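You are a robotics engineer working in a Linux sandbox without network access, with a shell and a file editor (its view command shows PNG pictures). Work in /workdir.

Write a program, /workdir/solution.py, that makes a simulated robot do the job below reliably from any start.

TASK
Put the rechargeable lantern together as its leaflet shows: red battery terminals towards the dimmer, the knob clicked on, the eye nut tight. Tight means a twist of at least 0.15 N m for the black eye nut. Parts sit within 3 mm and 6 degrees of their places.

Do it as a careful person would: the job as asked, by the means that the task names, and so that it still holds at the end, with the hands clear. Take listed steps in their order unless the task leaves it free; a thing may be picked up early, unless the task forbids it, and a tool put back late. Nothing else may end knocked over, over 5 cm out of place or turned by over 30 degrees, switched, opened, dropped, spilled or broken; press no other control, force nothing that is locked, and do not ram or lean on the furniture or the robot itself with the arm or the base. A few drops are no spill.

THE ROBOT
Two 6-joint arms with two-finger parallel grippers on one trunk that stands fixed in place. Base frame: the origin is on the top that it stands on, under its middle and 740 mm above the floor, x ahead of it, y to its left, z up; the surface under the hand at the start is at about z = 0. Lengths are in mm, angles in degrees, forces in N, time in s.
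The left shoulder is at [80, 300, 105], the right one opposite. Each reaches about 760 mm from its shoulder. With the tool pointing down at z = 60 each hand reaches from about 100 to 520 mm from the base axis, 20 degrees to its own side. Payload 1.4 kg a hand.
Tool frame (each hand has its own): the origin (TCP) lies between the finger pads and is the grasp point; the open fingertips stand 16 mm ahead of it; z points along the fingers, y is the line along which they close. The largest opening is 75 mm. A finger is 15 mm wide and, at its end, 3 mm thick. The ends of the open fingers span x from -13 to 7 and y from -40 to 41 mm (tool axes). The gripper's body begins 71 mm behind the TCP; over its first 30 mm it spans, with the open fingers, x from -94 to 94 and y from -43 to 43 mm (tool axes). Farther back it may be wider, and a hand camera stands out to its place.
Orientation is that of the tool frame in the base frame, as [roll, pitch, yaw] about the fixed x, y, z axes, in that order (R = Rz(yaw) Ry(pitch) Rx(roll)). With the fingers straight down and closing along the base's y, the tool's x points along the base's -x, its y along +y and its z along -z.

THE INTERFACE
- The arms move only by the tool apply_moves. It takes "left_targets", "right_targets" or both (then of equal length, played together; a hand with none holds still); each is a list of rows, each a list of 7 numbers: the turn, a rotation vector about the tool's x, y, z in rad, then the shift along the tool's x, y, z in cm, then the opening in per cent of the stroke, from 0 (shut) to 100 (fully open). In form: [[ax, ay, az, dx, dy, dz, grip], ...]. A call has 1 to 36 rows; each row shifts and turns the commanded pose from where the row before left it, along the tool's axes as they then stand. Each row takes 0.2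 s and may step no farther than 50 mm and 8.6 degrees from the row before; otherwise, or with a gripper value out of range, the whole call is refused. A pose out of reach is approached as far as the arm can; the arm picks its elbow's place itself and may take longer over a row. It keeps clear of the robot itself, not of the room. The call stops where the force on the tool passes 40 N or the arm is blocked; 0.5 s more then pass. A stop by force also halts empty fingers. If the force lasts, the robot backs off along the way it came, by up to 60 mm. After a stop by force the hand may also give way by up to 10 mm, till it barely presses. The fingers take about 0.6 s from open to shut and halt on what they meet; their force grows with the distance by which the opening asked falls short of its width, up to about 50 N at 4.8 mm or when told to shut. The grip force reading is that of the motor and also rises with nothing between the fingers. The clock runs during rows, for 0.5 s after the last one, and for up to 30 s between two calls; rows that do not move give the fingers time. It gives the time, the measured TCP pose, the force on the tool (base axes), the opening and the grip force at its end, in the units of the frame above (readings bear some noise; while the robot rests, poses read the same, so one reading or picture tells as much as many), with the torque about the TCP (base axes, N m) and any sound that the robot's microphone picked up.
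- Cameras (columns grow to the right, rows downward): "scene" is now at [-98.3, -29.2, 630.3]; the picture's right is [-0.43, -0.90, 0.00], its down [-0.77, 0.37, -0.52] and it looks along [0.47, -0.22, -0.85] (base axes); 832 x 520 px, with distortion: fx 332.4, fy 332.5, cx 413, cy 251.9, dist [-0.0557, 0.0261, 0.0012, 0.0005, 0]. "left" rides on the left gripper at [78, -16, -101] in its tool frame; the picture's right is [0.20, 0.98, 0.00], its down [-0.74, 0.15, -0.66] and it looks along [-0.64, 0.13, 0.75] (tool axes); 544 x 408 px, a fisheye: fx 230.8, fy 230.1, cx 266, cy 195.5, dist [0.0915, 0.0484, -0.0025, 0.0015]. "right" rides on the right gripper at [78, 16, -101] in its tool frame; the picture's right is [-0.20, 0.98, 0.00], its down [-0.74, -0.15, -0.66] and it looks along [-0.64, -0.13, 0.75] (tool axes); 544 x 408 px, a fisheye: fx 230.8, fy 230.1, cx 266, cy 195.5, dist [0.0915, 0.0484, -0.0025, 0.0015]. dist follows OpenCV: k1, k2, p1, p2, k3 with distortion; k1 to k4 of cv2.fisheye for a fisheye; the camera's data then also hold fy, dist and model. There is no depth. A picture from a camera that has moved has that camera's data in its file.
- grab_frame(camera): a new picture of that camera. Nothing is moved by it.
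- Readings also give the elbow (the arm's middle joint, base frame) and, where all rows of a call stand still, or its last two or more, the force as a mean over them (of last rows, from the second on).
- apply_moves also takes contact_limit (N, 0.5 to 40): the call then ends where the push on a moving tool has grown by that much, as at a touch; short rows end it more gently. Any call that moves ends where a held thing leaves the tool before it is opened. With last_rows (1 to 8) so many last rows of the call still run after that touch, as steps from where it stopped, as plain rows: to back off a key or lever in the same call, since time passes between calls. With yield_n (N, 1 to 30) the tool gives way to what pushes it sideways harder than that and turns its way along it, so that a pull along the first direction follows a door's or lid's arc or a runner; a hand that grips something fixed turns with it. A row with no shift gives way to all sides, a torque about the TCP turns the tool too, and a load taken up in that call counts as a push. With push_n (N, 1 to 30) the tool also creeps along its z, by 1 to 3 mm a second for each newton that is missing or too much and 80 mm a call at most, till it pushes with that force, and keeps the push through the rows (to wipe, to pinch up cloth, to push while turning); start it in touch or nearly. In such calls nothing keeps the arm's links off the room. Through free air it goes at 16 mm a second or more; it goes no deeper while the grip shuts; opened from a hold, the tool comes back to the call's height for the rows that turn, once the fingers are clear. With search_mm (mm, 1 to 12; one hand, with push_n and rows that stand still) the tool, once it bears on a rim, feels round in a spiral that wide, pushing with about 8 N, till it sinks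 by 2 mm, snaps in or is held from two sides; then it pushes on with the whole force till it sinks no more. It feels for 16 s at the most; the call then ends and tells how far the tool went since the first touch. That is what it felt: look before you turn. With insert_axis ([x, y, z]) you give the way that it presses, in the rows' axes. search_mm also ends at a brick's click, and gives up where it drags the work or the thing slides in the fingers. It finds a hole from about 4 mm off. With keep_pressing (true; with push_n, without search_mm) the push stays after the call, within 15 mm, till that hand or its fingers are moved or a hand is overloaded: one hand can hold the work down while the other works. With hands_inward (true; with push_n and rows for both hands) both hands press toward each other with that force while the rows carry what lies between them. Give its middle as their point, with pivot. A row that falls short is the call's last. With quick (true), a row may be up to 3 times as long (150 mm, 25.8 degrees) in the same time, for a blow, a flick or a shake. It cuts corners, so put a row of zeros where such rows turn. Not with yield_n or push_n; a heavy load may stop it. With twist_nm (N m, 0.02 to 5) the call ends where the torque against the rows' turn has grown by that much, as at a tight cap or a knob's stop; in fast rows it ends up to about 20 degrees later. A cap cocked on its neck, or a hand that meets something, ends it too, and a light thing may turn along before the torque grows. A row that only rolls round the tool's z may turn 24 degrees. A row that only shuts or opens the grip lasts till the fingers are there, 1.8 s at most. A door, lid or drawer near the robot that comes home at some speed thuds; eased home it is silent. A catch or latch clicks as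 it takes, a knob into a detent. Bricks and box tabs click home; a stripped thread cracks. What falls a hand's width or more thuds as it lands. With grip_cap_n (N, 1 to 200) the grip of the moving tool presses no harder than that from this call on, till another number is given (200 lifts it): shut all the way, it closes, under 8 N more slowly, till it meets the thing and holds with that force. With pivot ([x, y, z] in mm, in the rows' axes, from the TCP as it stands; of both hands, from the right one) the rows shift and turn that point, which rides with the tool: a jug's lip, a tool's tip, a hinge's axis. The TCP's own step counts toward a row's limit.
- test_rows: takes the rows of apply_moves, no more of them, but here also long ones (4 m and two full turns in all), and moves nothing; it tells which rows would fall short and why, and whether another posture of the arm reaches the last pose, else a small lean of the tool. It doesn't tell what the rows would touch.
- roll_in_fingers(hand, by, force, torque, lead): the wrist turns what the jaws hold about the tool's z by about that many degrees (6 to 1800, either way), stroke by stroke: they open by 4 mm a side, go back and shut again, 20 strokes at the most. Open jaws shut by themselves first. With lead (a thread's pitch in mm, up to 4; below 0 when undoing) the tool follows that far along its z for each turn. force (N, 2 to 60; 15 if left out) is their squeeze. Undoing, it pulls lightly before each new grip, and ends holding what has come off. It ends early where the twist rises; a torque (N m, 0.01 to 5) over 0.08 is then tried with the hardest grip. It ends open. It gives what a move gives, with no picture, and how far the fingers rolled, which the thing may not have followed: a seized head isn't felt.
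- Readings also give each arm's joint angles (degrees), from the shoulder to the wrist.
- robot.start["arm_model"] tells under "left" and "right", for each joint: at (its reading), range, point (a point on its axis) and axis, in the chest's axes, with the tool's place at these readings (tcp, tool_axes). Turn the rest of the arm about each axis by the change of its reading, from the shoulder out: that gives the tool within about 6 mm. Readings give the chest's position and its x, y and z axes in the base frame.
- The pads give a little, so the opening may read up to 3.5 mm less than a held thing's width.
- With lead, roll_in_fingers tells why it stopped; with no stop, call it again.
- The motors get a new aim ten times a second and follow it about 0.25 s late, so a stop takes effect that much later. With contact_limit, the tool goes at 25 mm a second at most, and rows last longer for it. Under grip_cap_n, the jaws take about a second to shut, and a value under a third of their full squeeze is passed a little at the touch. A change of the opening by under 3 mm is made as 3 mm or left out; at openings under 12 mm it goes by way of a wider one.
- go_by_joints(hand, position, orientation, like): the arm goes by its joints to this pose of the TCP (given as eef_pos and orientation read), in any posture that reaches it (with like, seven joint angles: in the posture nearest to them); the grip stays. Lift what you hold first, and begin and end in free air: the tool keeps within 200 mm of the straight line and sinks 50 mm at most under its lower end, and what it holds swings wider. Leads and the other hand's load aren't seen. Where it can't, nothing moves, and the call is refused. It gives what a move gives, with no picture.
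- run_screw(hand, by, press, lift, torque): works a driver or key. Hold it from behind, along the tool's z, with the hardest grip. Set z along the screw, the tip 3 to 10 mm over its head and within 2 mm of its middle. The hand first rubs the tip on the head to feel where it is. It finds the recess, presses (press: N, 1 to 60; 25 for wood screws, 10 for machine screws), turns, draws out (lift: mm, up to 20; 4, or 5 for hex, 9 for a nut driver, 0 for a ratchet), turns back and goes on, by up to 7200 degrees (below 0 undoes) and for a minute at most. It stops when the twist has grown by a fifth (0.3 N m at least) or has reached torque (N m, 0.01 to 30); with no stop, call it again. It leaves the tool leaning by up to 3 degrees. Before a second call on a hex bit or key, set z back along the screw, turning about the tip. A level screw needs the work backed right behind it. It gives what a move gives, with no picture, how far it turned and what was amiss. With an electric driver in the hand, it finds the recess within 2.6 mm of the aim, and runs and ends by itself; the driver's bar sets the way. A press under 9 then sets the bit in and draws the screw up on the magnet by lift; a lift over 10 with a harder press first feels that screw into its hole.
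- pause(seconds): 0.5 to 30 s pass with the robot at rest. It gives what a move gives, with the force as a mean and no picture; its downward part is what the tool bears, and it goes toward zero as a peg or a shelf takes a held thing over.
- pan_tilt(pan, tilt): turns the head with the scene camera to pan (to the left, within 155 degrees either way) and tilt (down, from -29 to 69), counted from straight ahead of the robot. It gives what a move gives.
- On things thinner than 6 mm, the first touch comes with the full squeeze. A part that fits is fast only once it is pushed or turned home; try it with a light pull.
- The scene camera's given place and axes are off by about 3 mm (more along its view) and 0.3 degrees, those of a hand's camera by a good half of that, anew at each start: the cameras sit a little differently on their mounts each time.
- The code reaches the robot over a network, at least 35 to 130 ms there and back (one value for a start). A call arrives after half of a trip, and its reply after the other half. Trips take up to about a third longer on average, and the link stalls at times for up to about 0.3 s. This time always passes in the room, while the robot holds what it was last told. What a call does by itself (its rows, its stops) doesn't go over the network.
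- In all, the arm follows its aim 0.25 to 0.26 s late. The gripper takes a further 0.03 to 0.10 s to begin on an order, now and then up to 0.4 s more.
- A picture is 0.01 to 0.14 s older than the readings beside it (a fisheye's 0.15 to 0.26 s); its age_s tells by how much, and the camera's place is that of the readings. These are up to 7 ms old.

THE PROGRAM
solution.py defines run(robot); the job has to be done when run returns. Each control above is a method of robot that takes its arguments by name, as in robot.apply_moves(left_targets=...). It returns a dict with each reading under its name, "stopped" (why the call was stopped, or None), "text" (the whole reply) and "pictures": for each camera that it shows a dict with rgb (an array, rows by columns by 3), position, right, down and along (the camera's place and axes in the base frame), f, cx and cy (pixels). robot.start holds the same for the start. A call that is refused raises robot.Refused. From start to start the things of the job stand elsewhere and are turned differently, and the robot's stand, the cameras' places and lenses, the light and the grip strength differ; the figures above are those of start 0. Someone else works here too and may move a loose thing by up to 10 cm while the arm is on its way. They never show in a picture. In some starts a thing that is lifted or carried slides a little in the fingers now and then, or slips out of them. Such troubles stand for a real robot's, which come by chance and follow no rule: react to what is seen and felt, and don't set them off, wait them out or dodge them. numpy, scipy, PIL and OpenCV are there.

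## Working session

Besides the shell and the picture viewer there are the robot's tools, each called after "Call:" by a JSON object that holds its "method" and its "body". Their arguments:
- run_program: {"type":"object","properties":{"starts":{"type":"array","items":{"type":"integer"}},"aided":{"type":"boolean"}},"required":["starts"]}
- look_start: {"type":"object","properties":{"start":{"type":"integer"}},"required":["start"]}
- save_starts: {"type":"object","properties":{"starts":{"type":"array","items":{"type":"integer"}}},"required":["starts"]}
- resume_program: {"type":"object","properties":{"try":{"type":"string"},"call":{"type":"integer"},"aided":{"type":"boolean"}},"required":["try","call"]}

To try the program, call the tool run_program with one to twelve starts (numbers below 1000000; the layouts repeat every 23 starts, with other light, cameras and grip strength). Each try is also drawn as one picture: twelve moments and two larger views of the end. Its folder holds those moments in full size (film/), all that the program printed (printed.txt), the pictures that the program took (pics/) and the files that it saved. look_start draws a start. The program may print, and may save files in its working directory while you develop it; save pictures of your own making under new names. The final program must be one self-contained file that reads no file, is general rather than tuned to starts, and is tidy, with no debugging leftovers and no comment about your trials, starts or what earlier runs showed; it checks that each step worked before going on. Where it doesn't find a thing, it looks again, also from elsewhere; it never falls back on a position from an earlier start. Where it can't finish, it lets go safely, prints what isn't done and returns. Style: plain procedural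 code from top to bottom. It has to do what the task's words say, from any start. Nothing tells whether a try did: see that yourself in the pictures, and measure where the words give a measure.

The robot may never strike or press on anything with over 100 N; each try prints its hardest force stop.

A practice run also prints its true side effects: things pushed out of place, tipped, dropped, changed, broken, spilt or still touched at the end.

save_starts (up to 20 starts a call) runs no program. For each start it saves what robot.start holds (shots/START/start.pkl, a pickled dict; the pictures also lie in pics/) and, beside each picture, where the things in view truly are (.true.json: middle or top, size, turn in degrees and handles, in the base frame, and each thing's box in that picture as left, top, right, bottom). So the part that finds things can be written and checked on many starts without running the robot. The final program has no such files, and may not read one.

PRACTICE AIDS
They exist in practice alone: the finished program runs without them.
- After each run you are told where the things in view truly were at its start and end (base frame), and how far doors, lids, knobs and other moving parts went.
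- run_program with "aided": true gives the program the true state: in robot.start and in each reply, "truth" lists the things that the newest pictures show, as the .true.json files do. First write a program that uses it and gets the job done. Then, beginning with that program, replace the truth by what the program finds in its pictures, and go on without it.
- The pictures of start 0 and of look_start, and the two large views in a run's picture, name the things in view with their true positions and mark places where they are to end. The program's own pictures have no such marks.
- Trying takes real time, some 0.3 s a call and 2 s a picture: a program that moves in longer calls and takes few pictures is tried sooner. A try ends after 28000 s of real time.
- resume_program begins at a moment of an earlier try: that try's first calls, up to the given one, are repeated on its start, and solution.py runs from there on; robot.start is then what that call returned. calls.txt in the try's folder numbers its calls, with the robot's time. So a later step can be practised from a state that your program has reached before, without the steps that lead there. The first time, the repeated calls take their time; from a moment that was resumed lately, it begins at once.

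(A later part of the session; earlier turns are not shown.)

```bash
cd /workdir/dev; cat src/85_handle.py
```

```text
# ---------------------------------------------------------------- picking and placing

GRIP_FORCE = 35
# Heights above its seat at which a part may meet a rim, and whether it then feels by turning, not by shifting.
RIMS = {"battery": [(10, False)], "dimmer": [(10, False)], "deck": [(113, False), (13, True)], "knob": [(9, False)],
        "reflector": [(11, False)], "column": [(99.5, False)], "globe": [(10, False)],
        "hood": [(32, False), (5, False)], "nut": [(6, False)]}
THREAD_PITCH, THREAD_USED = 1., 5.5
TIGHT = .22  # N m beyond the twist of the running nut


def pick(hand, name, grip):
    """Picks a part up; returns False, with nothing done, if it is no longer where the grip was planned for."""
    poses, widths, _ = grips_of(KIND[name])
    tool, width, planned = poses[grip], widths[grip[0]], located(name)
    set_gap(hand, wide_gap(width))
    travel(hand, arm_joints(hand, shift(z=55) @ planned @ tool))
    for lift in (25, 0):
        shown = look(hand, name)
        moved_by = untwist(inv(planned) @ located(name))
        if not shown or norm(moved_by[:3]) > 12 or abs(moved_by[5]) > 12:
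            return False
        settle(hand, shift(z=lift) @ located(name) @ tool, 1.5 if lift else .7)
    refine(hand_view(hand, picture(hand)), name, 6)
    set_gap(hand, 0, grip_cap_n=GRIP_FORCE)
    if abs(arms[hand]["gap"] + 1 - width) > 4:
        raise Trouble(f"the fingers did not close on the {name}")
    # The fingers centre what they close on and square it with their faces.
    astray = untwist(shift(*-PAD) @ held_pose(hand, name) @ tool @ shift(*PAD))
    held = shift(*PAD) @ twist(astray * [1, 0, 1, 0, 1, GRIPS[KIND[name]][grip[0]][3] is None]) @ shift(*-PAD) @ inv(tool)
    assume(name, hand, inv(located(hand)) @ true_tool(hand) @ held, [.9, .9, .7, .6, .6, .8])
    glide(hand, shift(z=55) @ true_tool(hand))
    return check_hold(hand, name)


def check_hold(hand, name):
    """Measures how a part lies in the fingers, where it may have slid or turned."""
    view = hand_view(hand, picture(hand))
    doubt(name, [.2, .2, .3, .3, .3, .3])
    before, pose = covariance.copy(), located(name)
    steady = fit(view, name, inv(view["pose"]) @ pose, 4)
    pad = true_tool(hand) @ shift(*PAD)
    slide = untwist(inv(pose) @ pad @ twist(1e-3 * np.diag([3, .1, 4, .5, 6, .5])) @ inv(pad) @ pose) / 1e-3
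    covariance[np.ix_(SLOTS[name], SLOTS[name])] += slide.T @ slide + np.diag([0, 0, 0, 0, 0, 100])
    guesses = [pad @ shift(x, 0, z) @ turn(Y, lean) @ inv(pad) @ pose
               for x, z, lean in grid([0, -4, 4], [0, 5, -3], [0, -8, 8]) if not x * lean]
    if KIND[name] in ("dimmer", "deck"):
        guesses += [pose @ turn(Z, degrees) for degrees in (-18, -9, 9, 18)]
    results = [result for guess in guesses if (result := fit(view, name, inv(view["pose"]) @ guess, 6))]
    slid = max(results, key=merit, default=None)
    if merit(slid) > max(.45, merit(steady) + .15):
        accept(view, slid)
        return True
    covariance[:] = before
    if merit(steady) > .4:
        accept(view, steady)
    return merit(steady) > .4


def shown_share(hand, tool, points):
    """How many of these points the hand's camera would see past the fingers and their load."""
    camera = tool @ inv(true_tool(hand)) @ located(hand) @ arms[hand]["mount"]
    shapes = [posed(inv(camera) @ tool, hand_shape(arms[hand]["gap"]))]
    shapes += [posed(inv(camera) @ tool @ held_pose(hand, name), PLAIN[KIND[name]]) for name in parts_on(hand)]
    local = moved(inv(camera), points)
    directions = local / norm(local, axis=1, keepdims=True)
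    return np.mean((cast(join(*shapes)[0], directions)[0] < 0) & (directions[:, Z] > .6) & (abs(directions[:, Y]) < .7))


def seat_tool(hand, name, degrees):
    base = located("base")
    seat = base @ SEAT[name]
    if name == "knob":
        seat = located("deck") @ inv(SEAT["deck"]) @ SEAT[name]
    if name == "deck":
        seat = seat @ turn(Z, np.degrees(things["dimmer"]["pose"][X, 3] / 38))
    return seat @ turn(Z, degrees) @ inv(held_pose(hand, name))


def approach_seat(hand, name):
    """Carries a part to above its seat, looking at the base on the way; returns the turn that suits the arm best."""
    for _ in range(4):
        base, turns = located("base"), np.array(SYMMETRY[KIND[name]])
        tools = turn(Z, turns) @ inv(held_pose(hand, name))
        ratings = rate_seating(hand, name, base, tools, arms[hand]["gap"], parts_before(name))
        if not np.isfinite(ratings.max()):
            raise Trouble(f"the {name} cannot be seated as it is held")
        degrees = turns[ratings.argmax()] + NUT_STROKE / 2 * (name == "nut")
        above = shift(z=LEAD_IN[name]) @ seat_tool(hand, name, degrees)
        marks = moved(base, np.r_[moved(turn(Z, np.arange(0, 360, 20)), np.array([[58, 0, 22.]]))[:, 0], grid([0], [0], range(70, 160, 15))])
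        steps = shift(*grid([0, -50, 50, -100, 100], [0, -50, 50, -100, 100], [0]).T)
        joints = arm_joints(hand, steps @ above)
        load = load_balls(name, held_pose(hand, name))
        near = clearance(hand, joints, arms[hand]["gap"], obstacles(), load)[0]
        rating = np.array([min(shown_share(hand, step @ above, marks), .6) - norm(step[:3, 3]) / 1000 for step in steps])
        rating[1:] -= 9 * ((joint_room(joints - offsets(hand)) < 2) | (near < min(8, near[0])))[1:]
        travel(hand, joints[rating.argmax()])
        check_hold(hand, name)
        if look(hand, "base") and norm(untwist(inv(base) @ located("base"))) < 10:
            if rating.argmax():
                travel(hand, arm_joints(hand, shift(z=LEAD_IN[name]) @ seat_tool(hand, name, degrees)))
            return degrees
    raise Trouble("the base does not show")


def height_over(hand, tool):
    return true_tool(hand)[Z, 3] - tool[Z, 3]


def sink(hand, tool, height, step=8, slack=2.4):
    """Lowers the hand to a height over a pose in short steps; returns whether nothing held it up."""
    aim = height_over(hand, tool)
    while aim > height:
        aim = max(height, aim - step)
        glide(hand, shift(z=aim) @ tool, 4, free=False)
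        if height_over(hand, tool) > aim + slack:
            return False
    return True


def feel_in(hand, name, tool, rim, turning):
    """Taps round a rim until the part goes past it; returns the pose that it went in on."""
    centre, touches = held_pose(hand, name), []
    for tap in range(40):
        angle, radius = 2.4 * tap, .45 * tap ** .5
        step = turn(Z, (-1) ** tap * ((tap + 1) // 2) * .6) if turning else shift(radius * np.cos(angle), radius * np.sin(angle))
        trial = tool @ centre @ step @ inv(centre)
        if touches:
            glide(hand, shift(z=np.median(touches) + 2) @ trial, free=False)
            glide(hand, shift(z=np.median(touches) - 3) @ trial, 4, free=False)
        if (not touches or height_over(hand, tool) < np.median(touches) - 1) and sink(hand, trial, max(rim - 6, -3), 2.5):
            return trial
        touches.append(height_over(hand, tool))
    raise Trouble(f"the {name} does not go into its seat")


def seat(hand, name):
    """Lowers a held part into its seat; returns the turn that it has there."""
    degrees = approach_seat(hand, name)
    rims = RIMS[KIND[name]]
    foot = held_pose(hand, name)[:3, 3]
    settle(hand, shift(z=rims[0][0] + 4) @ seat_tool(hand, name, degrees), 1.5, foot)
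    view = hand_view(hand, picture(hand))
    for part in [name, "base"]:
        refine(view, part)
    tool = seat_tool(hand, name, degrees)
    settle(hand, shift(z=rims[0][0] + 3) @ tool, .8, foot)
    if name == "nut":
        start_nut(hand, tool)
        return degrees
    link["heard"] = ""
    for rim, turning in rims:
        for _ in range(12):
            if sink(hand, tool, rim + 3, slack=5):
                break
        tool = feel_in(hand, name, tool, rim, turning)
    sink(hand, tool, LET_GO[name] - 2.5 * (not LET_GO[name]))
    return degrees


def press_till_click(hand, most):
    here = true_joints(hand)
    for newtons in range(5, most + 1, 4):
        if "snap" not in link["heard"]:
            press_along(hand, np.array([here, here]), newtons)
    relax(hand)
    return "snap" in link["heard"]


def press_knob(hand):
    """Presses on the knob's top with the shut fingertips."""
    poses, _, rating = grips_of("knob")
    knob = shift(z=HEIGHT["knob"] - GRIPS["knob"][0][0]) @ located("knob")
    rating = rating[0] - abs(TILTS)[:, None] + rate_path(hand, knob @ poses[0], (0, 15, 30), 0, obstacles("knob"))
    if not np.isfinite(rating.max()):
        raise Trouble("the fingertips cannot reach the knob")
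    tool = poses[0][best_grip(rating)[1]]
    tips = moved(tool, np.array([(PAD[X], 0, 16)]))[0]
    tool = knob @ shift(-tips[X], -tips[Y]) @ tool
    set_gap(hand, 0, grip_cap_n=GRIP_FORCE)
    travel(hand, arm_joints(hand, shift(z=30) @ tool))
    settle(hand, shift(z=8) @ tool, 1)
    sink(hand, tool, -1, 3)
    clicked = press_till_click(hand, 37)
    glide(hand, shift(z=30) @ true_tool(hand))
    return clicked


def start_nut(hand, tool):
    """Sets the nut on the rod and rubs it round, so that the rod's tip finds its hole."""
    sink(hand, tool, 3, 2.5)
    angle = np.linspace(0, 4 * np.pi, 25)
    radius = 2.5 * np.sin(angle / 4)
    press_along(hand, arm_joints(hand, shift(radius * np.cos(angle), radius * np.sin(angle)) @ true_tool(hand)), 4)


def turn_nut(hand, grip, running):
    """One stroke clockwise, pressing so that the lantern stays; returns the twists read on the way."""
    start, twists = true_tool(hand), []
    centre = shift(*(start @ inv(grip))[:3, 3])
    for first in range(0, NUT_STROKE, 15):
        press_along(hand, arm_joints(hand, centre @ turn(Z, -np.linspace(first, first + 15, 4)) @ inv(centre) @ start), 9)
        twists.append(link["reply"][hand + "_torque"][Z])
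        rise = np.array(twists) - running[:len(twists)]
        if rise[-1] > TIGHT or rise[-2:].sum() > TIGHT * 1.2:
            break
    return twists


def tighten(hand):
    """Screws the nut down until a fresh grip meets the full twist at once."""
    grip, first = inv(held_pose(hand, "nut")), turn(Z, heading(located("nut")))
    strokes, height, force = [], THREAD_USED, GRIP_FORCE
    for _ in range(36):
        running = np.median(strokes[:10], 0) if len(strokes) > 2 else np.full(NUT_STROKE // 15, 9)
        twists = turn_nut(hand, grip, running)
        if len(twists) == len(running):
            strokes.append(twists)
        elif twists[-1] - running[len(twists) - 1] < TIGHT:
            force = 200
        height = max(0, height - THREAD_PITCH * len(twists) * 15 / 360)
        relax(hand)
        set_gap(hand, 38)
        assume("nut", "base", shift(z=height) @ SEAT["nut"], [.2, .2, .3, .2, .2, .1])
        if len(twists) == 1:
            return
        doubt("base", [1, 1, 0, 0, 0, 2])
        degrees = heading(inv(first) @ true_tool(hand) @ inv(grip))
        follow(hand, arm_joints(hand, shift(*located("nut")[:3, 3] + [0, 0, 3]) @ first @ turn(Z, degrees * (1 - eased(16))) @ grip))
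        refine(hand_view(hand, picture(hand)), "base")
        settle(hand, shift(*located("nut")[:3, 3] + [0, 0, 3]) @ first @ grip, .8)
        set_gap(hand, 0, grip_cap_n=force)
        if abs(arms[hand]["gap"] + 1 - 2 * RADIUS["nut"]) > 4:
            things.pop("nut")
            raise Trouble("the nut is not on the rod")
    raise Trouble("the nut does not come tight")


def release(hand, name, parent, pose, lift):
    relax(hand)
    set_gap(hand, arms[hand]["gap"] + 6.5)
    if parent:
        assume(name, parent, pose, [.6, .6, 1, .5, .5, 2])
        doubt(parent, [1, 1, 0, 0, 0, 1])
    else:
        assume_on_table(name, pose, 2, 2)
    glide(hand, shift(z=lift) @ true_tool(hand))


def put_down(hand, name, goal):
    tool = goal @ inv(held_pose(hand, name))
    travel(hand, arm_joints(hand, shift(z=55) @ tool))
    check_hold(hand, name)
    tool = goal @ inv(held_pose(hand, name))
    settle(hand, shift(z=6) @ tool, 1.5)
    sink(hand, tool, -2)
    release(hand, name, None, goal, 55)


def back_off(hand):
    """Lifts the hand straight up until it and its load are clear of all things, or as far as it reaches."""
    load = [load_balls(name, held_pose(hand, name)) for name in parts_on(hand)]
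    joints = arm_joints(hand, shift(z=np.arange(0, 165, 5.)) @ true_tool(hand))
    joints = joints[:np.append(joint_room(joints - offsets(hand)) > -1, False).argmin()]
    if len(joints) > 1:
        clear = np.minimum(*clearance(hand, joints, arms[hand]["gap"], obstacles(), *load)) > 12
        follow(hand, joints[:1 + np.append(clear[:-1], True).argmax()])
```

```bash
cd /workdir/dev; cat src/90_run.py; cat wrap.py; cat build.py; cat ed.py
```

```text
# ---------------------------------------------------------------- the job

relays = []  # the parts that were set down on the way to their seats


def nearest_hand(name):
    return min(HANDS, key=lambda hand: norm(located(name)[:2, 3] - shoulder(hand)[:2]) - 150 * arms[hand]["calibrated"])


def loose_parts():
    return [name for name in list(PARTS)[1:] if name not in parts_on("base")]


def locate(name):
    """Makes sure of a part's pose with a hand's camera, searching the table anew if it is not where it was."""
    for _ in range(3):
        if name in things:
            hand = nearest_hand(name)
            park(other_hand(hand))
            if examine(hand, name):
                return
            mistakes.append((KIND[name], located(name)))
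        survey(loose_parts() + ["base"] * (not parts_on("base")))
    raise Trouble(f"the {name} does not show")


def take(name, plan):
    """Picks a part up as planned; returns False if the plan has to be made anew."""
    hand, grip, _ = plan
    park(other_hand(hand))
    if not arms[hand]["calibrated"]:
        examine(hand, name)
        return False
    return pick(hand, name, grip)


def place_base():
    locate("base")
    plan = plan_base()
    if plan and take("base", plan):
        put_down(plan[0], "base", plan[2])
    return plan is None


def place_part(name):
    """Makes the next move with a part; returns whether it now sits in its seat."""
    locate(name)
    hand, _, goal = plan = plan_part(name, 10 + 14 * relays.count(name))
    if not take(name, plan):
        return False
    if goal is not None:
        put_down(hand, name, goal)
        relays.append(name)
        return False
    degrees = seat(hand, name)
    if name == "nut":
        tighten(hand)
        glide(hand, shift(z=35) @ true_tool(hand))
    else:
        clicked = name != "knob" or press_till_click(hand, 21)
        release(hand, name, "base", SEAT[name] @ turn(Z, degrees), LEAD_IN[name])
        if not (clicked or press_knob(hand)):
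            print("The knob was pressed home, but no click was heard.")
    if not examine(hand, name):
        print(f"The {name} went down into its seat, but does not show there.")
    return True


def recover():
    """After a mishap: lifts the hands clear, and sets down what they still hold."""
    for hand in HANDS:
        relax(hand)
        for name in parts_on(hand):
            if arms[hand]["gap"] < 2:
                things.pop(name)
        if not parts_on(hand):
            set_gap(hand, max(arms[hand]["gap"] + 8, 20))
        back_off(hand)
        for name in parts_on(hand):
            put_down(hand, name, plan_rest(hand, name))


def persist(step, *arguments):
    """Repeats a step until it says that it is done, recovering from its mishaps."""
    for _ in range(10):
        try:
            if step(*arguments):
                return
        except Trouble as trouble:
            print(f"Trying again: {trouble}.")
            recover()
    raise Trouble("too many mishaps")


def run(robot):
    connect(robot)
    try:
        found = [find for view in sweep((-50, 0, 50)) for find in candidates(view, PARTS)]
        choose_parts(found, list(PARTS))
        survey(list(PARTS), found)
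        persist(place_base)
        for name in list(PARTS)[1:]:
            persist(place_part, name)
        print("The lantern is together.")
    except Trouble as trouble:
        print(f"Stopped, as {trouble}. Not done: {', '.join(loose_parts())}.")
    for hand in HANDS:
        park(hand)
# ======== development only
import pickle as _pk, time as _tm, traceback as _tb, copy as _cp, os as _os, glob as _gl
np.set_printoptions(precision=2, suppress=True, linewidth=170)
_G = globals(); _D = {'n': 0, 'depth': 0, 't0': _tm.time()}; _CALLS = []; _SNAPS = []
_LOG = open('log.txt', 'w')
_print = print
def print(*a): _say('PRINT', *a)
def _say(*a):
    _LOG.write(f"[{_D['n']:4d}] " + ' ' * _D['depth'] + ' '.join(str(x) for x in a) + '\n'); _LOG.flush()
_STATE = ('arms', 'things', 'room', 'table_shades', 'mistakes', 'covariance', 'relays')
def _state():
    seen = room.pop('seen', None); s = _cp.deepcopy({k: _G[k] for k in _STATE})
    if seen is not None: room['seen'] = s['room']['seen'] = seen
    return s
def _restore(s):
    for k in s:
        if isinstance(_G[k], dict): _G[k].clear(); _G[k].update(s[k])
        else: _G[k][:] = s[k]
class _Proxy:
    def __init__(s, r): s._r = r; s.start = r.start; s.Refused = r.Refused
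    def __getattr__(s, k):
        def f(**kw):
            pre = _state() if k == 'grab_frame' else None
            r = getattr(s._r, k)(**kw); _D['n'] += 1
            c = {a: b for a, b in r.items() if a != 'pictures'}
            if pre: c['pic'] = {a: b for a, b in r['pictures'][kw['camera']].items() if a != 'rgb'}; c['state'] = pre
            _CALLS.append((_D['n'], k, kw, c))
            if r.get('truth'): _D['truth'] = r['truth']
            for l in r.get('text', '').split('\n'):
                if ':' not in l[:45] or 'sound' in l or 'heard' in l or ('stop' in l and 'so far' not in l) or 'reach' in l:
                    if 'joints allow' in l: continue
                    if k != 'grab_frame' and l.strip(): _say('!!', l[:230])
            return r
        return f
def _short(x):
    if isinstance(x, dict) and 'rgb' in x: return x['camera']
    if isinstance(x, dict) and 'quality' in x: return f"q{x['quality']:.2f} s{x['surprise']:.0f}"
    if isinstance(x, np.ndarray) and x.shape == (4, 4): return f"<{x[0,3]:.1f},{x[1,3]:.1f},{x[2,3]:.1f},{heading(x):.0f}>"
    if isinstance(x, np.ndarray): return str(x.round().astype(int).tolist()) if x.size < 8 else '..'
    if isinstance(x, (list, tuple)): return '(' + ','.join(_short(y) for y in x[:6]) + ')'
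    if isinstance(x, (float, np.floating)): return f'{x:.1f}'
    return str(x)[:60]
def _trace(name, enter=True, after=None):
    f = _G[name]
    def g(*a, **k):
        head = name + _short(a) + (str(k) if k else '')
        if enter: _say(head, f"t={_tm.process_time():.0f}"); _D['depth'] += 1
        try: r = f(*a, **k)
        except Trouble as e: _say('TROUBLE in', name, e); raise
        finally: _D['depth'] -= enter
        extra = after(r, *a, **k) if after else ''
        if extra is not None and (not enter or r is not None or extra): _say(*([] if enter else [head]), '->', _short(r), extra)
        return r
    _G[name] = g
def _sd(n): return np.sqrt(np.diag(covariance)[SLOTS[n]])
def _thing(r, v, n, *a, **k): return f"{_D.pop('fit', '')} {untwist(things[n]['pose'])[:3] if things[n]['on'] else _short(things[n]['pose'])}" + (f" tilt {np.degrees(things[n]['pose'][:2, 2])}" if things[n]['on'] == 'base' else '')
def _fit(r, v, n, *a):
    if len(_D.get('fit', '')) > 100: return
    _D['fit'] = _D.get('fit', '') + ' ' + _short(r) + (f" d{r['change'][SLOTS[n]]}" if r and things[n]['on'] in HANDS else '')
def _match(r, v, *a):
    if v['camera'] != 'scene': _D['fit'] = f'm{r[0]:.2f}'
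def _err(r, h, T, *a, **k): return f'err {(true_tool(h) - T)[:3, 3]} {untwist(inv(T) @ true_tool(h))[3:]}'
for _n in ('survey', 'park', 'pick', 'approach_seat', 'feel_in', 'seat', 'release', 'put_down', 'look', 'press_till_click', 'press_knob', 'tighten', 'start_nut', 'recover', 'locate', 'plan_base', 'back_off', 'place_part', 'place_base'):
    if _n in _G: _trace(_n)
_trace('examine', True, lambda r, h, n: f"errors {arms[h]['errors'][:6]} {arms[h]['errors'][12:]}")
_trace('plan_part', True, lambda r, *a: f"tilt {TILTS[r[1][1]]}")
for _n in ('sight', 'refine'): _trace(_n, False, _thing)
def _held(r, h, n, *a):
    _D.pop('fit', None); t = [t for t in _D.get('truth', []) if _KN[KIND[n]] in t['name']]
    t = min(t, key=lambda t: norm(np.array(t['centre']) - located(n)[:3, 3]), default=None)
    return f"{_D.pop('acc', '')} held {untwist(held_pose(h, n))[:3]} mid {moved(located(n), np.array([[0, 0, HEIGHT[n] / 2]]))[0]} yaw {heading(located(n)):.0f} tilt {np.degrees(np.arccos(located(n)[2, 2])):.1f}" + (f" TRUE {t['centre']} {t['yaw']} {t['tilt']}" if t else '')
_KN = dict(base='base', battery='battery', dimmer='switch', deck='deck', knob='knob', reflector='reflector', column='column', globe='globe', hood='hood', nut='eye nut')
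def _acc(r, v, res):
    n = [n for n in things if things[n]['on'] in HANDS]
    _D['acc'] = _short(res) + (f" d{res['change'][SLOTS[n[0]]]}" if n else '')
_trace('accept', False, _acc); _trace('check_hold', False, _held)
_trace('fit', False, _fit); _trace('match', False, _match)
_trace('glide', False, lambda r, h, T, *a, **k: _err(r, h, T) if k.get('free') is False and not a[:1] == () else None)
_trace('settle', False, _err); _trace('sink', False, lambda r, h, T, *a, **k: f'h {height_over(h, T):.1f}')
_trace('travel', False, lambda r, h, q: f'miss {true_joints(h) - q}')
_trace('set_gap', False, lambda r, h, g, **k: f"gap {arms[h]['gap']} force {link['reply'][h + '_grasp_force']}")
_trace('turn_nut', False, lambda r, h, *a: f'{np.array(r)} z {true_tool(h)[2, 3]:.1f} ' + str([(t['centre'], t['yaw'], t['tilt']) for t in _D.get('truth', []) if 'eye nut' in t['name']]))
_persist = persist
def persist(step, *a):
    name = a[0] if a else 'base'
    _SNAPS.append((_D['n'], name, _state())); _persist(step, *a)
    _say('TRUTH', [(t['name'][-9:], t['centre'], t['yaw'], t['tilt'], t['foot_top_z']) for t in _D.get('truth', []) if _KN[KIND[name]] in t['name'] or 'base' in t['name']])
_run = run
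def _main(robot): _run(robot)
def run(robot):
    try: _main(_Proxy(robot))
    except Exception as e: _say(_tb.format_exc()); _print('EXC', repr(e))
    _pk.dump(dict(calls=_CALLS, snaps=_SNAPS, end=_state(), start={k: v for k, v in robot.start.items() if k != 'pictures'}), open('dev.pkl', 'wb'))
    _print('placed', len(parts_on('base')), 'cpu', round(_tm.process_time()), 'real', round(_tm.time() - _D['t0']))
def _resume(robot, run, n):
    d = _pk.load(open(sorted(_gl.glob(f'/workdir/runs/{run:03d}_*'))[0] + '/dev.pkl' if isinstance(run, int) else f'/workdir/runs/{run}/dev.pkl', 'rb'))
    s = [s[2] for s in d['snaps'] if s[0] == n] or [c[3]['state'] for c in d['calls'] if c[0] == n and 'state' in c[3]]
    _restore(s[0]); link.update(robot=robot, reply=robot.start); _D['n'] = n
import glob,sys
src='\n\n'.join(open(f).read() for f in sorted(glob.glob('/workdir/dev/src/*.py')))
open('/workdir/dev/lan.py','w').write(src)
if len(sys.argv)>1:
    extra=''.join('\n\n'+open('/workdir/dev/'+f).read() for f in sys.argv[1:] if f!='final')
    open('/workdir/solution.py','w').write(src+extra)
def sub(f,a,b):
    if '/' not in f:
        import glob; g=glob.glob(f'/workdir/dev/src/{f}*'); f=g[0] if g else '/workdir/dev/'+f
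    s=open(f).read(); assert s.count(a)==1,(f,a[:60],s.count(a)); open(f,'w').write(s.replace(a,b))
def put(f,name,text):
    """replace a top-level function"""
    import glob,re; f=glob.glob(f'/workdir/dev/src/{f}*')[0]; s=open(f).read()
    m=re.search(r'^def '+name+r'\(.*?(?=^\S|\Z)',s[0:],re.S|re.M)
    i=s.index('def '+name+'('); 
    m=re.compile(r'\n\n\n(?=\S)').search(s,i); j=m.start() if m else len(s.rstrip('\n'))
    if text.strip(): s=s[:i]+text.strip('\n')+s[j:]
    else: s=(s[:i].rstrip('\n')+s[j:])
    open(f,'w').write(s)
```

```bash
cd /workdir/dev; cat src/10_geometry.py src/20_shapes.py
```

```text
"""Puts the rechargeable lantern together in the order of its leaflet.

The head camera finds the parts.  The hand cameras then fit each part's shape to its picture, which also
calibrates the arms.  Every part is picked, measured in the fingers, felt into its seat and checked there.
Lengths are in mm and angles in degrees; a pose is a 4 x 4 matrix in the base frame.
"""
import re

import cv2
import numpy as np
from numpy.linalg import inv, norm
from scipy.linalg import block_diag
from scipy.ndimage import gaussian_filter1d, minimum_filter
from scipy.spatial.transform import Rotation


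class Trouble(Exception):
    """A step did not work out."""


# ---------------------------------------------------------------- poses and arms

X, Y, Z = 0, 1, 2
HANDS = ("right", "left")
SIDE = {"right": 1, "left": -1}
JOINT_LOW = np.array([-148., -88, 2, -88, 2, -118])
JOINT_HIGH = np.array([173., 118, 175, 88, 178, 118])


def shift(x=0., y=0., z=0.):
    place = np.stack(np.broadcast_arrays(x, y, z), -1)
    pose = np.tile(np.eye(4), place.shape[:-1] + (1, 1))
    pose[..., :3, 3] = place
    return pose


def turn(axis, degrees):
    angle = np.radians(degrees)
    pose = np.tile(np.eye(4), np.shape(angle) + (1, 1))
    i, j = (axis + 1) % 3, (axis + 2) % 3
    pose[..., i, i] = pose[..., j, j] = np.cos(angle)
    pose[..., j, i], pose[..., i, j] = np.sin(angle), -np.sin(angle)
    return pose


def twist(six):
    """The pose made of a shift and a rotation vector."""
    six = np.asarray(six, float)
    pose = shift(six[..., 0], six[..., 1], six[..., 2])
    turns = Rotation.from_rotvec(six[..., 3:].reshape(-1, 3), degrees=True).as_matrix()
    pose[..., :3, :3] = turns.reshape(six.shape[:-1] + (3, 3))
    return pose


def untwist(pose):
    turns = Rotation.from_matrix(pose[..., :3, :3].reshape(-1, 3, 3)).as_rotvec(degrees=True)
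    return np.concatenate([pose[..., :3, 3], turns.reshape(pose.shape[:-2] + (3,))], -1)


def moved(pose, points):
    return points @ np.swapaxes(pose[..., :3, :3], -1, -2) + pose[..., None, :3, 3]


def grid(*axes):
    return np.stack(np.meshgrid(*axes, indexing="ij"), -1).reshape(-1, len(axes))


def ramp(value, zero, one):
    return np.clip((value - zero) / (one - zero), 0, 1)


def heading(pose):
    return np.degrees(np.arctan2(pose[1, 0], pose[0, 0]))


def shoulder(hand):
    return np.array([60., -300 * SIDE[hand], 105])


def link_poses(hand, joints):
    """The frames of upper arm, forearm, wrist and tool."""
    q, side = np.moveaxis(joints, -1, 0), SIDE[hand]
    upper = shift(*shoulder(hand)) @ turn(Z, side * q[0]) @ shift(x=20) @ turn(Y, q[1])
    fore = upper @ shift(z=264) @ turn(Y, q[2])
    wrist = fore @ shift(-60, 0, 245) @ turn(Y, q[3])
    tool = wrist @ shift(z=74) @ turn(X, side * (q[4] - 90)) @ turn(Z, side * q[5]) @ shift(44, 0, 166.3)
    return upper, fore, wrist, tool


def tool_pose(hand, joints):
    return link_poses(hand, joints)[-1]


def arm_joints(hand, tool):
    """The joint angles that give these tool poses; beyond reach the elbow comes out below its range."""
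    side = SIDE[hand]
    wrist = (tool @ shift(-44, 0, -166.3))[..., :3, 3] - shoulder(hand)
    swing = np.degrees(np.arctan2(wrist[..., 1], wrist[..., 0]))
    local = turn(Z, -swing) @ tool
    pitch = (np.arctan2(local[..., 0, 2], local[..., 2, 2]) + .6) % (2 * np.pi) - .6
    out = norm(wrist[..., :2], axis=-1) - 20 - 74 * np.sin(pitch)
    up = wrist[..., 2] - 74 * np.cos(pitch)
    fore = np.hypot(60, 245)
    cosine = (out ** 2 + up ** 2 - 264 ** 2 - fore ** 2) / (2 * 264 * fore)
    bend = np.where(cosine < .985, np.arccos(cosine.clip(-1, 1)), -1)
    lean = np.degrees(np.arctan2(out, up) - np.arctan2(fore * np.sin(bend), 264 + fore * np.cos(bend)))
    elbow = np.degrees(bend + np.arctan2(60, 245))
    sway = np.degrees(np.arcsin(-local[..., 1, 2].clip(-1, 1)))
    roll = np.degrees(np.arctan2(local[..., 1, 0], local[..., 1, 1]))
    return np.stack([side * swing, lean, elbow, np.degrees(pitch) - lean - elbow, 90 + side * sway, side * roll], -1)


def joint_room(joints):
    """How far a posture is from the joints' limits, and from having the wrist over the shoulder."""
    lean, elbow, pitch = np.moveaxis(np.radians(np.cumsum(joints[..., 1:4], -1)), -1, 0)
    out = 20 + 264 * np.sin(lean) + 245 * np.sin(elbow) - 60 * np.cos(elbow) + 74 * np.sin(pitch)
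    return np.minimum(np.minimum(joints - JOINT_LOW, JOINT_HIGH - joints).min(-1), (out - 70) / 4)


def pointing_down(yaw, tilt):
    """The tool with its camera towards yaw; a tilt above 0 raises the camera's side."""
    return turn(Z, np.add(yaw, 180)) @ turn(Y, np.add(tilt, 180))
# ---------------------------------------------------------------- shapes of the parts and of the hand

# Each paint is a colour class and a brightness.  "blank" gives no edges; "finger" is the robot's own.
PAINTS = {
    "table": ("table", 100), "red": ("red", 90), "dark red": ("red", 50),
    "blue": ("blue", 90), "dark blue": ("blue", 55), "yellow": ("yellow", 140), "ochre": ("yellow", 100),
    "white": ("white", 205), "grey": ("white", 130),
    "steel": ("steel", 120), "black": ("black", 25), "green": ("green", 70),
    "glass": ("glass", 120), "rim": ("glass", 150), "hole": ("hole", 20),
    "blank": ("blank", 0), "finger": ("finger", 50)}
PAINT = {name: index for index, name in enumerate(PAINTS)}
COLOUR = np.array([colour for colour, _ in PAINTS.values()])
BRIGHTNESS = np.array([brightness for _, brightness in PAINTS.values()])
# What is shiny, pale or green has no sure colour against its background.
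VAGUE = np.isin(list(PAINTS), ("steel", "glass", "rim", "white", "grey", "green", "hole", "dark blue"))

# Cross sections of a finger: z, then its span in x and in y from the pad.
FINGER = np.array([(-72, -94, 8, 3, 26), (-46, -46, 8, 2, 25), (-12, -18, 7.5, 0, 9), (16, -3, 7.5, 0, 3)])
# Its outline as the hand's camera sees it: x, y from the pad, z.
FINGER_OUTLINE = np.array([(7.1, 19.3, -41.8), (7.2, 7.1, -12.9), (7, 2.4, 14.3), (6.1, 0, 14.8), (-4.3, -.2, 14.2),
                           (-18.4, -.1, -1.8), (-41.3, 1.4, -27.7)])


def loft(rings, paints):
    """The quadrangles that join each ring of points to the next, and their paints."""
    rings = np.array(rings, float)
    ahead = np.roll(rings, -1, 1)
    faces = np.stack([rings[:-1], ahead[:-1], ahead[1:], rings[1:]], 2)
    return faces.reshape(-1, 4, 3), np.repeat([PAINT[paint] for paint in paints], rings.shape[1])


def lathe(start, *steps, at=(0, 0), sides=40):
    """A turned shape, from (radius, z) along steps of (paint, radius, z)."""
    angle = np.arange(sides) * 2 * np.pi / sides
    circle = np.c_[np.cos(angle), np.sin(angle)]
    rings = [np.c_[circle * r + at, np.full(sides, z)] for r, z in [start] + [step[1:] for step in steps]]
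    return loft(rings, [step[0] for step in steps])


def oblong(x0, x1, y0, y1, z):
    return [(x0, y0, z), (x1, y0, z), (x1, y1, z), (x0, y1, z)]


def block(x, y, half_x, half_y, start, *steps):
    """Like lathe for oblongs; the radius counts from their outline, and None closes the face."""
    rings = [oblong(x, x, y, y, z) if r is None else oblong(x - half_x - r, x + half_x + r, y - half_y - r, y + half_y + r, z)
             for r, z in [start] + [step[1:] for step in steps]]
    return loft(rings, [step[0] for step in steps])


def join(*pieces):
    return np.concatenate([piece[0] for piece in pieces]), np.concatenate([piece[1] for piece in pieces])


def posed(pose, piece):
    return moved(pose, piece[0].reshape(-1, 3)).reshape(-1, 4, 3), piece[1]


def with_seams(piece):
    """Adds the rows (face, side, face beyond that side) that edges are drawn from."""
    corners, open_sides, seams = np.round(piece[0] * 50).astype(int).tolist(), {}, []
    for face, side in np.ndindex(len(corners), 4):
        a, b = tuple(corners[face][side]), tuple(corners[face][(side + 1) % 4])
        if a != b and (b, a) in open_sides:
            other, other_side = open_sides[b, a]
            seams += [(face, side, other), (other, other_side, face)]
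        open_sides[a, b] = face, side
    return piece[0], piece[1], np.array(seams)


def spot(x, y, z, radius, paint):
    return lathe((0, z - .1), (paint, radius, z + .1), (paint, 0, z + .1), at=(x, y), sides=16)


def patch(x, y, z, half_x, half_y, paint):
    return block(x, y, half_x, half_y, (None, z - .1), (paint, 0, z + .1), (paint, None, z + .1))


def pocket(x, y, half_x, half_y):
    return block(x, y, half_x, half_y, (2.2, 4), ("dark red", 2.2, 14), ("red", 0, 14), ("dark red", 0, 4))


def hand_shape(gap):
    pieces = [block(-43, 0, 51, 43, (None, -92), ("finger", 0, -92), ("finger", 0, -62), ("finger", None, -62))]
    for side in (1, -1):
        rings = [oblong(x0 - 1.5, x1 + 1.5, *sorted(side * (gap / 2 + np.array([y0 - .6, y1 + 1]))), z)
                 for z, x0, x1, y0, y1 in FINGER]
        pieces.append(loft(rings + [[np.mean(rings[-1], 0)] * 4], ["finger"] * 4))
    return join(*pieces)


def hand_balls(hand, gap):
    """Rows of (x, y, z, radius, radius that the robot keeps clear of itself) that fill the gripper and its camera."""
    balls = [(x, y, -76, 15, 23) for x in (-80, -56, -31, -6) for y in (-30, -10, 10, 30)]
    balls += [(-44, 0, z, 31, 31) for z in (-108, -140, -170)]
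    balls += [(x, SIDE[hand] * (x + 44) * .135, -116, 11, 0) for x in (-4, 11, 26, 41, 56)]
    balls.append((84, SIDE[hand] * 17, -108, 21, 8))
    for z, count in ((14.5, 3), (6, 3), (-5, 3), (-18, 3), (-34, 3), (-52, 3), (-66, 4)):
        x0, x1, y0, y1 = (np.interp(z, FINGER[:, 0], column) for column in FINGER.T[1:])
        radius = (y1 - y0) / 2
        balls += [(x, side * (gap / 2 + y0 + radius), z, radius, radius)
                  for x in np.linspace(x0 + radius, x1 - radius, count) for side in (1, -1)]
    return np.array(balls, float)


ROD_TOP = 158.5
SHAPES = {
    "base": lathe((0, 0), ("dark red", 58, 0), ("dark red", 58, 23), ("dark red", 54.3, 23), ("dark red", 54.3, 27.5),
                  ("dark red", 52, 27.5), ("dark red", 52, 4), ("dark red", 6, 4), ("dark red", 6, 10), ("dark red", 2.9, 10),
                  ("steel", 2.9, ROD_TOP - 2), ("steel", 2, ROD_TOP), ("steel", 0, ROD_TOP)),
    "battery": join(block(0, 0, 11, 25, (None, 0), ("dark blue", 0, 0), ("dark blue", 0, 34), ("blue", None, 34)),
                    patch(0, -17, 34.2, 8, 6, "red"), patch(0, 17, 34.2, 8, 6, "black")),
    "dimmer": join(block(0, 0, 15, 8, (None, 0), ("black", 0, 0), ("black", 0, 23.4), ("green", 0, 25), ("green", None, 25)),
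                   lathe((6.9, 25), ("steel", 6.9, 34), ("steel", 3, 34), ("steel", 3, 54), ("steel", 0, 54), sides=20)),
    "deck": lathe((0, 0), ("dark red", 58, 0), ("dark red", 58, 23.3), ("red", 13.5, 23.3), ("dark red", 13.5, 35),
                  ("red", 3.8, 35), ("hole", 0, 35)),
    "knob": lathe((0, 0), ("ochre", 8.4, 0), ("ochre", 8.4, 15), ("yellow", 0, 15), sides=24),
    "reflector": lathe((14.4, 0), ("blank", 22, 0), ("blank", 22, 7.5), ("steel", 14.4, 13), ("blank", 14.4, 0)),
    "column": lathe((0, 0), ("grey", 11.3, 0), ("grey", 11.5, 6), ("grey", 11.5, 58), ("grey", 11.3, 64),
                    ("white", 3.6, 64), ("blank", 0, 64), sides=28),
    "globe": lathe((22.6, 0), ("glass", 25, 0), ("glass", 25, 84), ("rim", 22.6, 84), ("glass", 22.6, 0)),
    "hood": lathe((0, 0), ("dark red", 22, 0), ("dark red", 22, 5), ("dark red", 40, 5), ("dark red", 40, 7.5),
                  ("red", 14, 17), ("dark red", 14, 27), ("red", 3.6, 27), ("hole", 0, 27)),
    "nut": join(lathe((0, 0), ("black", 14, 0), ("black", 14, 15), ("black", 0, 15), sides=28),
                lathe((0, 15), ("blank", 9, 19), ("blank", 10, 26), ("blank", 0, 32), sides=8)),
    "leaflet": loft([[(0, 0, 0)] * 4, oblong(-210, 210, -96, 45, 0), oblong(-210, 210, 38, 45, 265), [(0, 42, 265)] * 4],
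                    ["blank"] * 3)}
# What shows the turn of the base and the deck: more shape, and marks as (class, x, y, z) on them and what they carry.
DETAILS = {
    "base": join(pocket(0, -38, 16.25, 9.1), *[piece for x in (26, -26) for piece in (
        pocket(x, 3, 12.35, 26.3), patch(x, -11.4, 4.2, 4.45, .8, "white"), patch(x, -11.4, 4.25, .8, 4.45, "white"))]),
    "deck": spot(0, -38, 23.5, 4, "hole")}
MARKS = {"base": [("pale", 26, -11.4, 4), ("pale", -26, -11.4, 4)],
         "battery": [("blue", 0, 0, 34), ("black", 0, 17, 34)],
         "dimmer": [("green", 11, 0, 25), ("green", -11, 0, 25), ("pale", 0, 0, 52)],
         "deck": [("hole", 0, -38, 24), ("pale", 0, -51, 24)],
         "knob": [("yellow", 0, 0, 15)]}

# The room a kind takes up, as upright solids: (half x, half y, rounding, wall thickness, height).
FULL = 1e4
BULK = {
    "base": [(0, 0, 58, 6, 29), (0, 0, 52, FULL, 14), (0, 0, 3, FULL, ROD_TOP)],
    "battery": [(11, 25, 0, FULL, 35)],
    "dimmer": [(15, 8, 0, FULL, 25), (0, 0, 7, FULL, 34), (0, 0, 3, FULL, 54)],
    "deck": [(0, 0, 58, FULL, 24), (0, 0, 27.6, 2, 27), (0, 0, 13.5, FULL, 35)],
    "knob": [(0, 0, 8.5, FULL, 15)],
    "reflector": [(0, 0, 22, FULL, 13)],
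    "column": [(0, 0, 12, FULL, 64)],
    "globe": [(0, 0, 25, FULL, 84)],
    "hood": [(0, 0, 40, FULL, 9), (0, 0, 26, FULL, 14), (0, 0, 14, FULL, 27)],
    "nut": [(0, 0, 14, FULL, 15), (0, 0, 10, FULL, 31)]}
# The parts in the leaflet's order: kind, main colour and seat on the base.  The dimmer sits towards -y,
# and so does a battery's red terminal.
PARTS = {
    "base": ("base", "red", (0, 0, 0)),
    "first battery": ("battery", "blue", (26, 3, 4.5)),
    "second battery": ("battery", "blue", (-26, 3, 4.5)),
    "dimmer": ("dimmer", "dark", (0, -38, 4)),
    "deck": ("deck", "red", (0, 0, 24)),
    "knob": ("knob", "yellow", (0, -38, 48)),
    "reflector": ("reflector", "steel", (0, 0, 47)),
    "column": ("column", "white", (0, 0, 59)),
    "globe": ("globe", "glass", (0, 0, 47)),
    "hood": ("hood", "red", (0, 0, 125.5)),
    "nut": ("nut", "black", (0, 0, 152.5))}
KIND = {name: part[0] for name, part in PARTS.items()}
MAIN_COLOUR = {name: part[1] for name, part in PARTS.items()}
SEAT = {name: shift(*part[2]) for name, part in PARTS.items()}
RADIUS = {name: np.hypot(*BULK[kind][0][:2]) + BULK[kind][0][2] for name, kind in KIND.items()}
HEIGHT = {name: max(solid[4] for solid in BULK[kind]) for name, kind in KIND.items()}
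PLAIN = {kind: with_seams(shape) for kind, shape in SHAPES.items()}
DETAILED = {kind: with_seams(join(SHAPES[kind], detail)) for kind, detail in DETAILS.items()}
```

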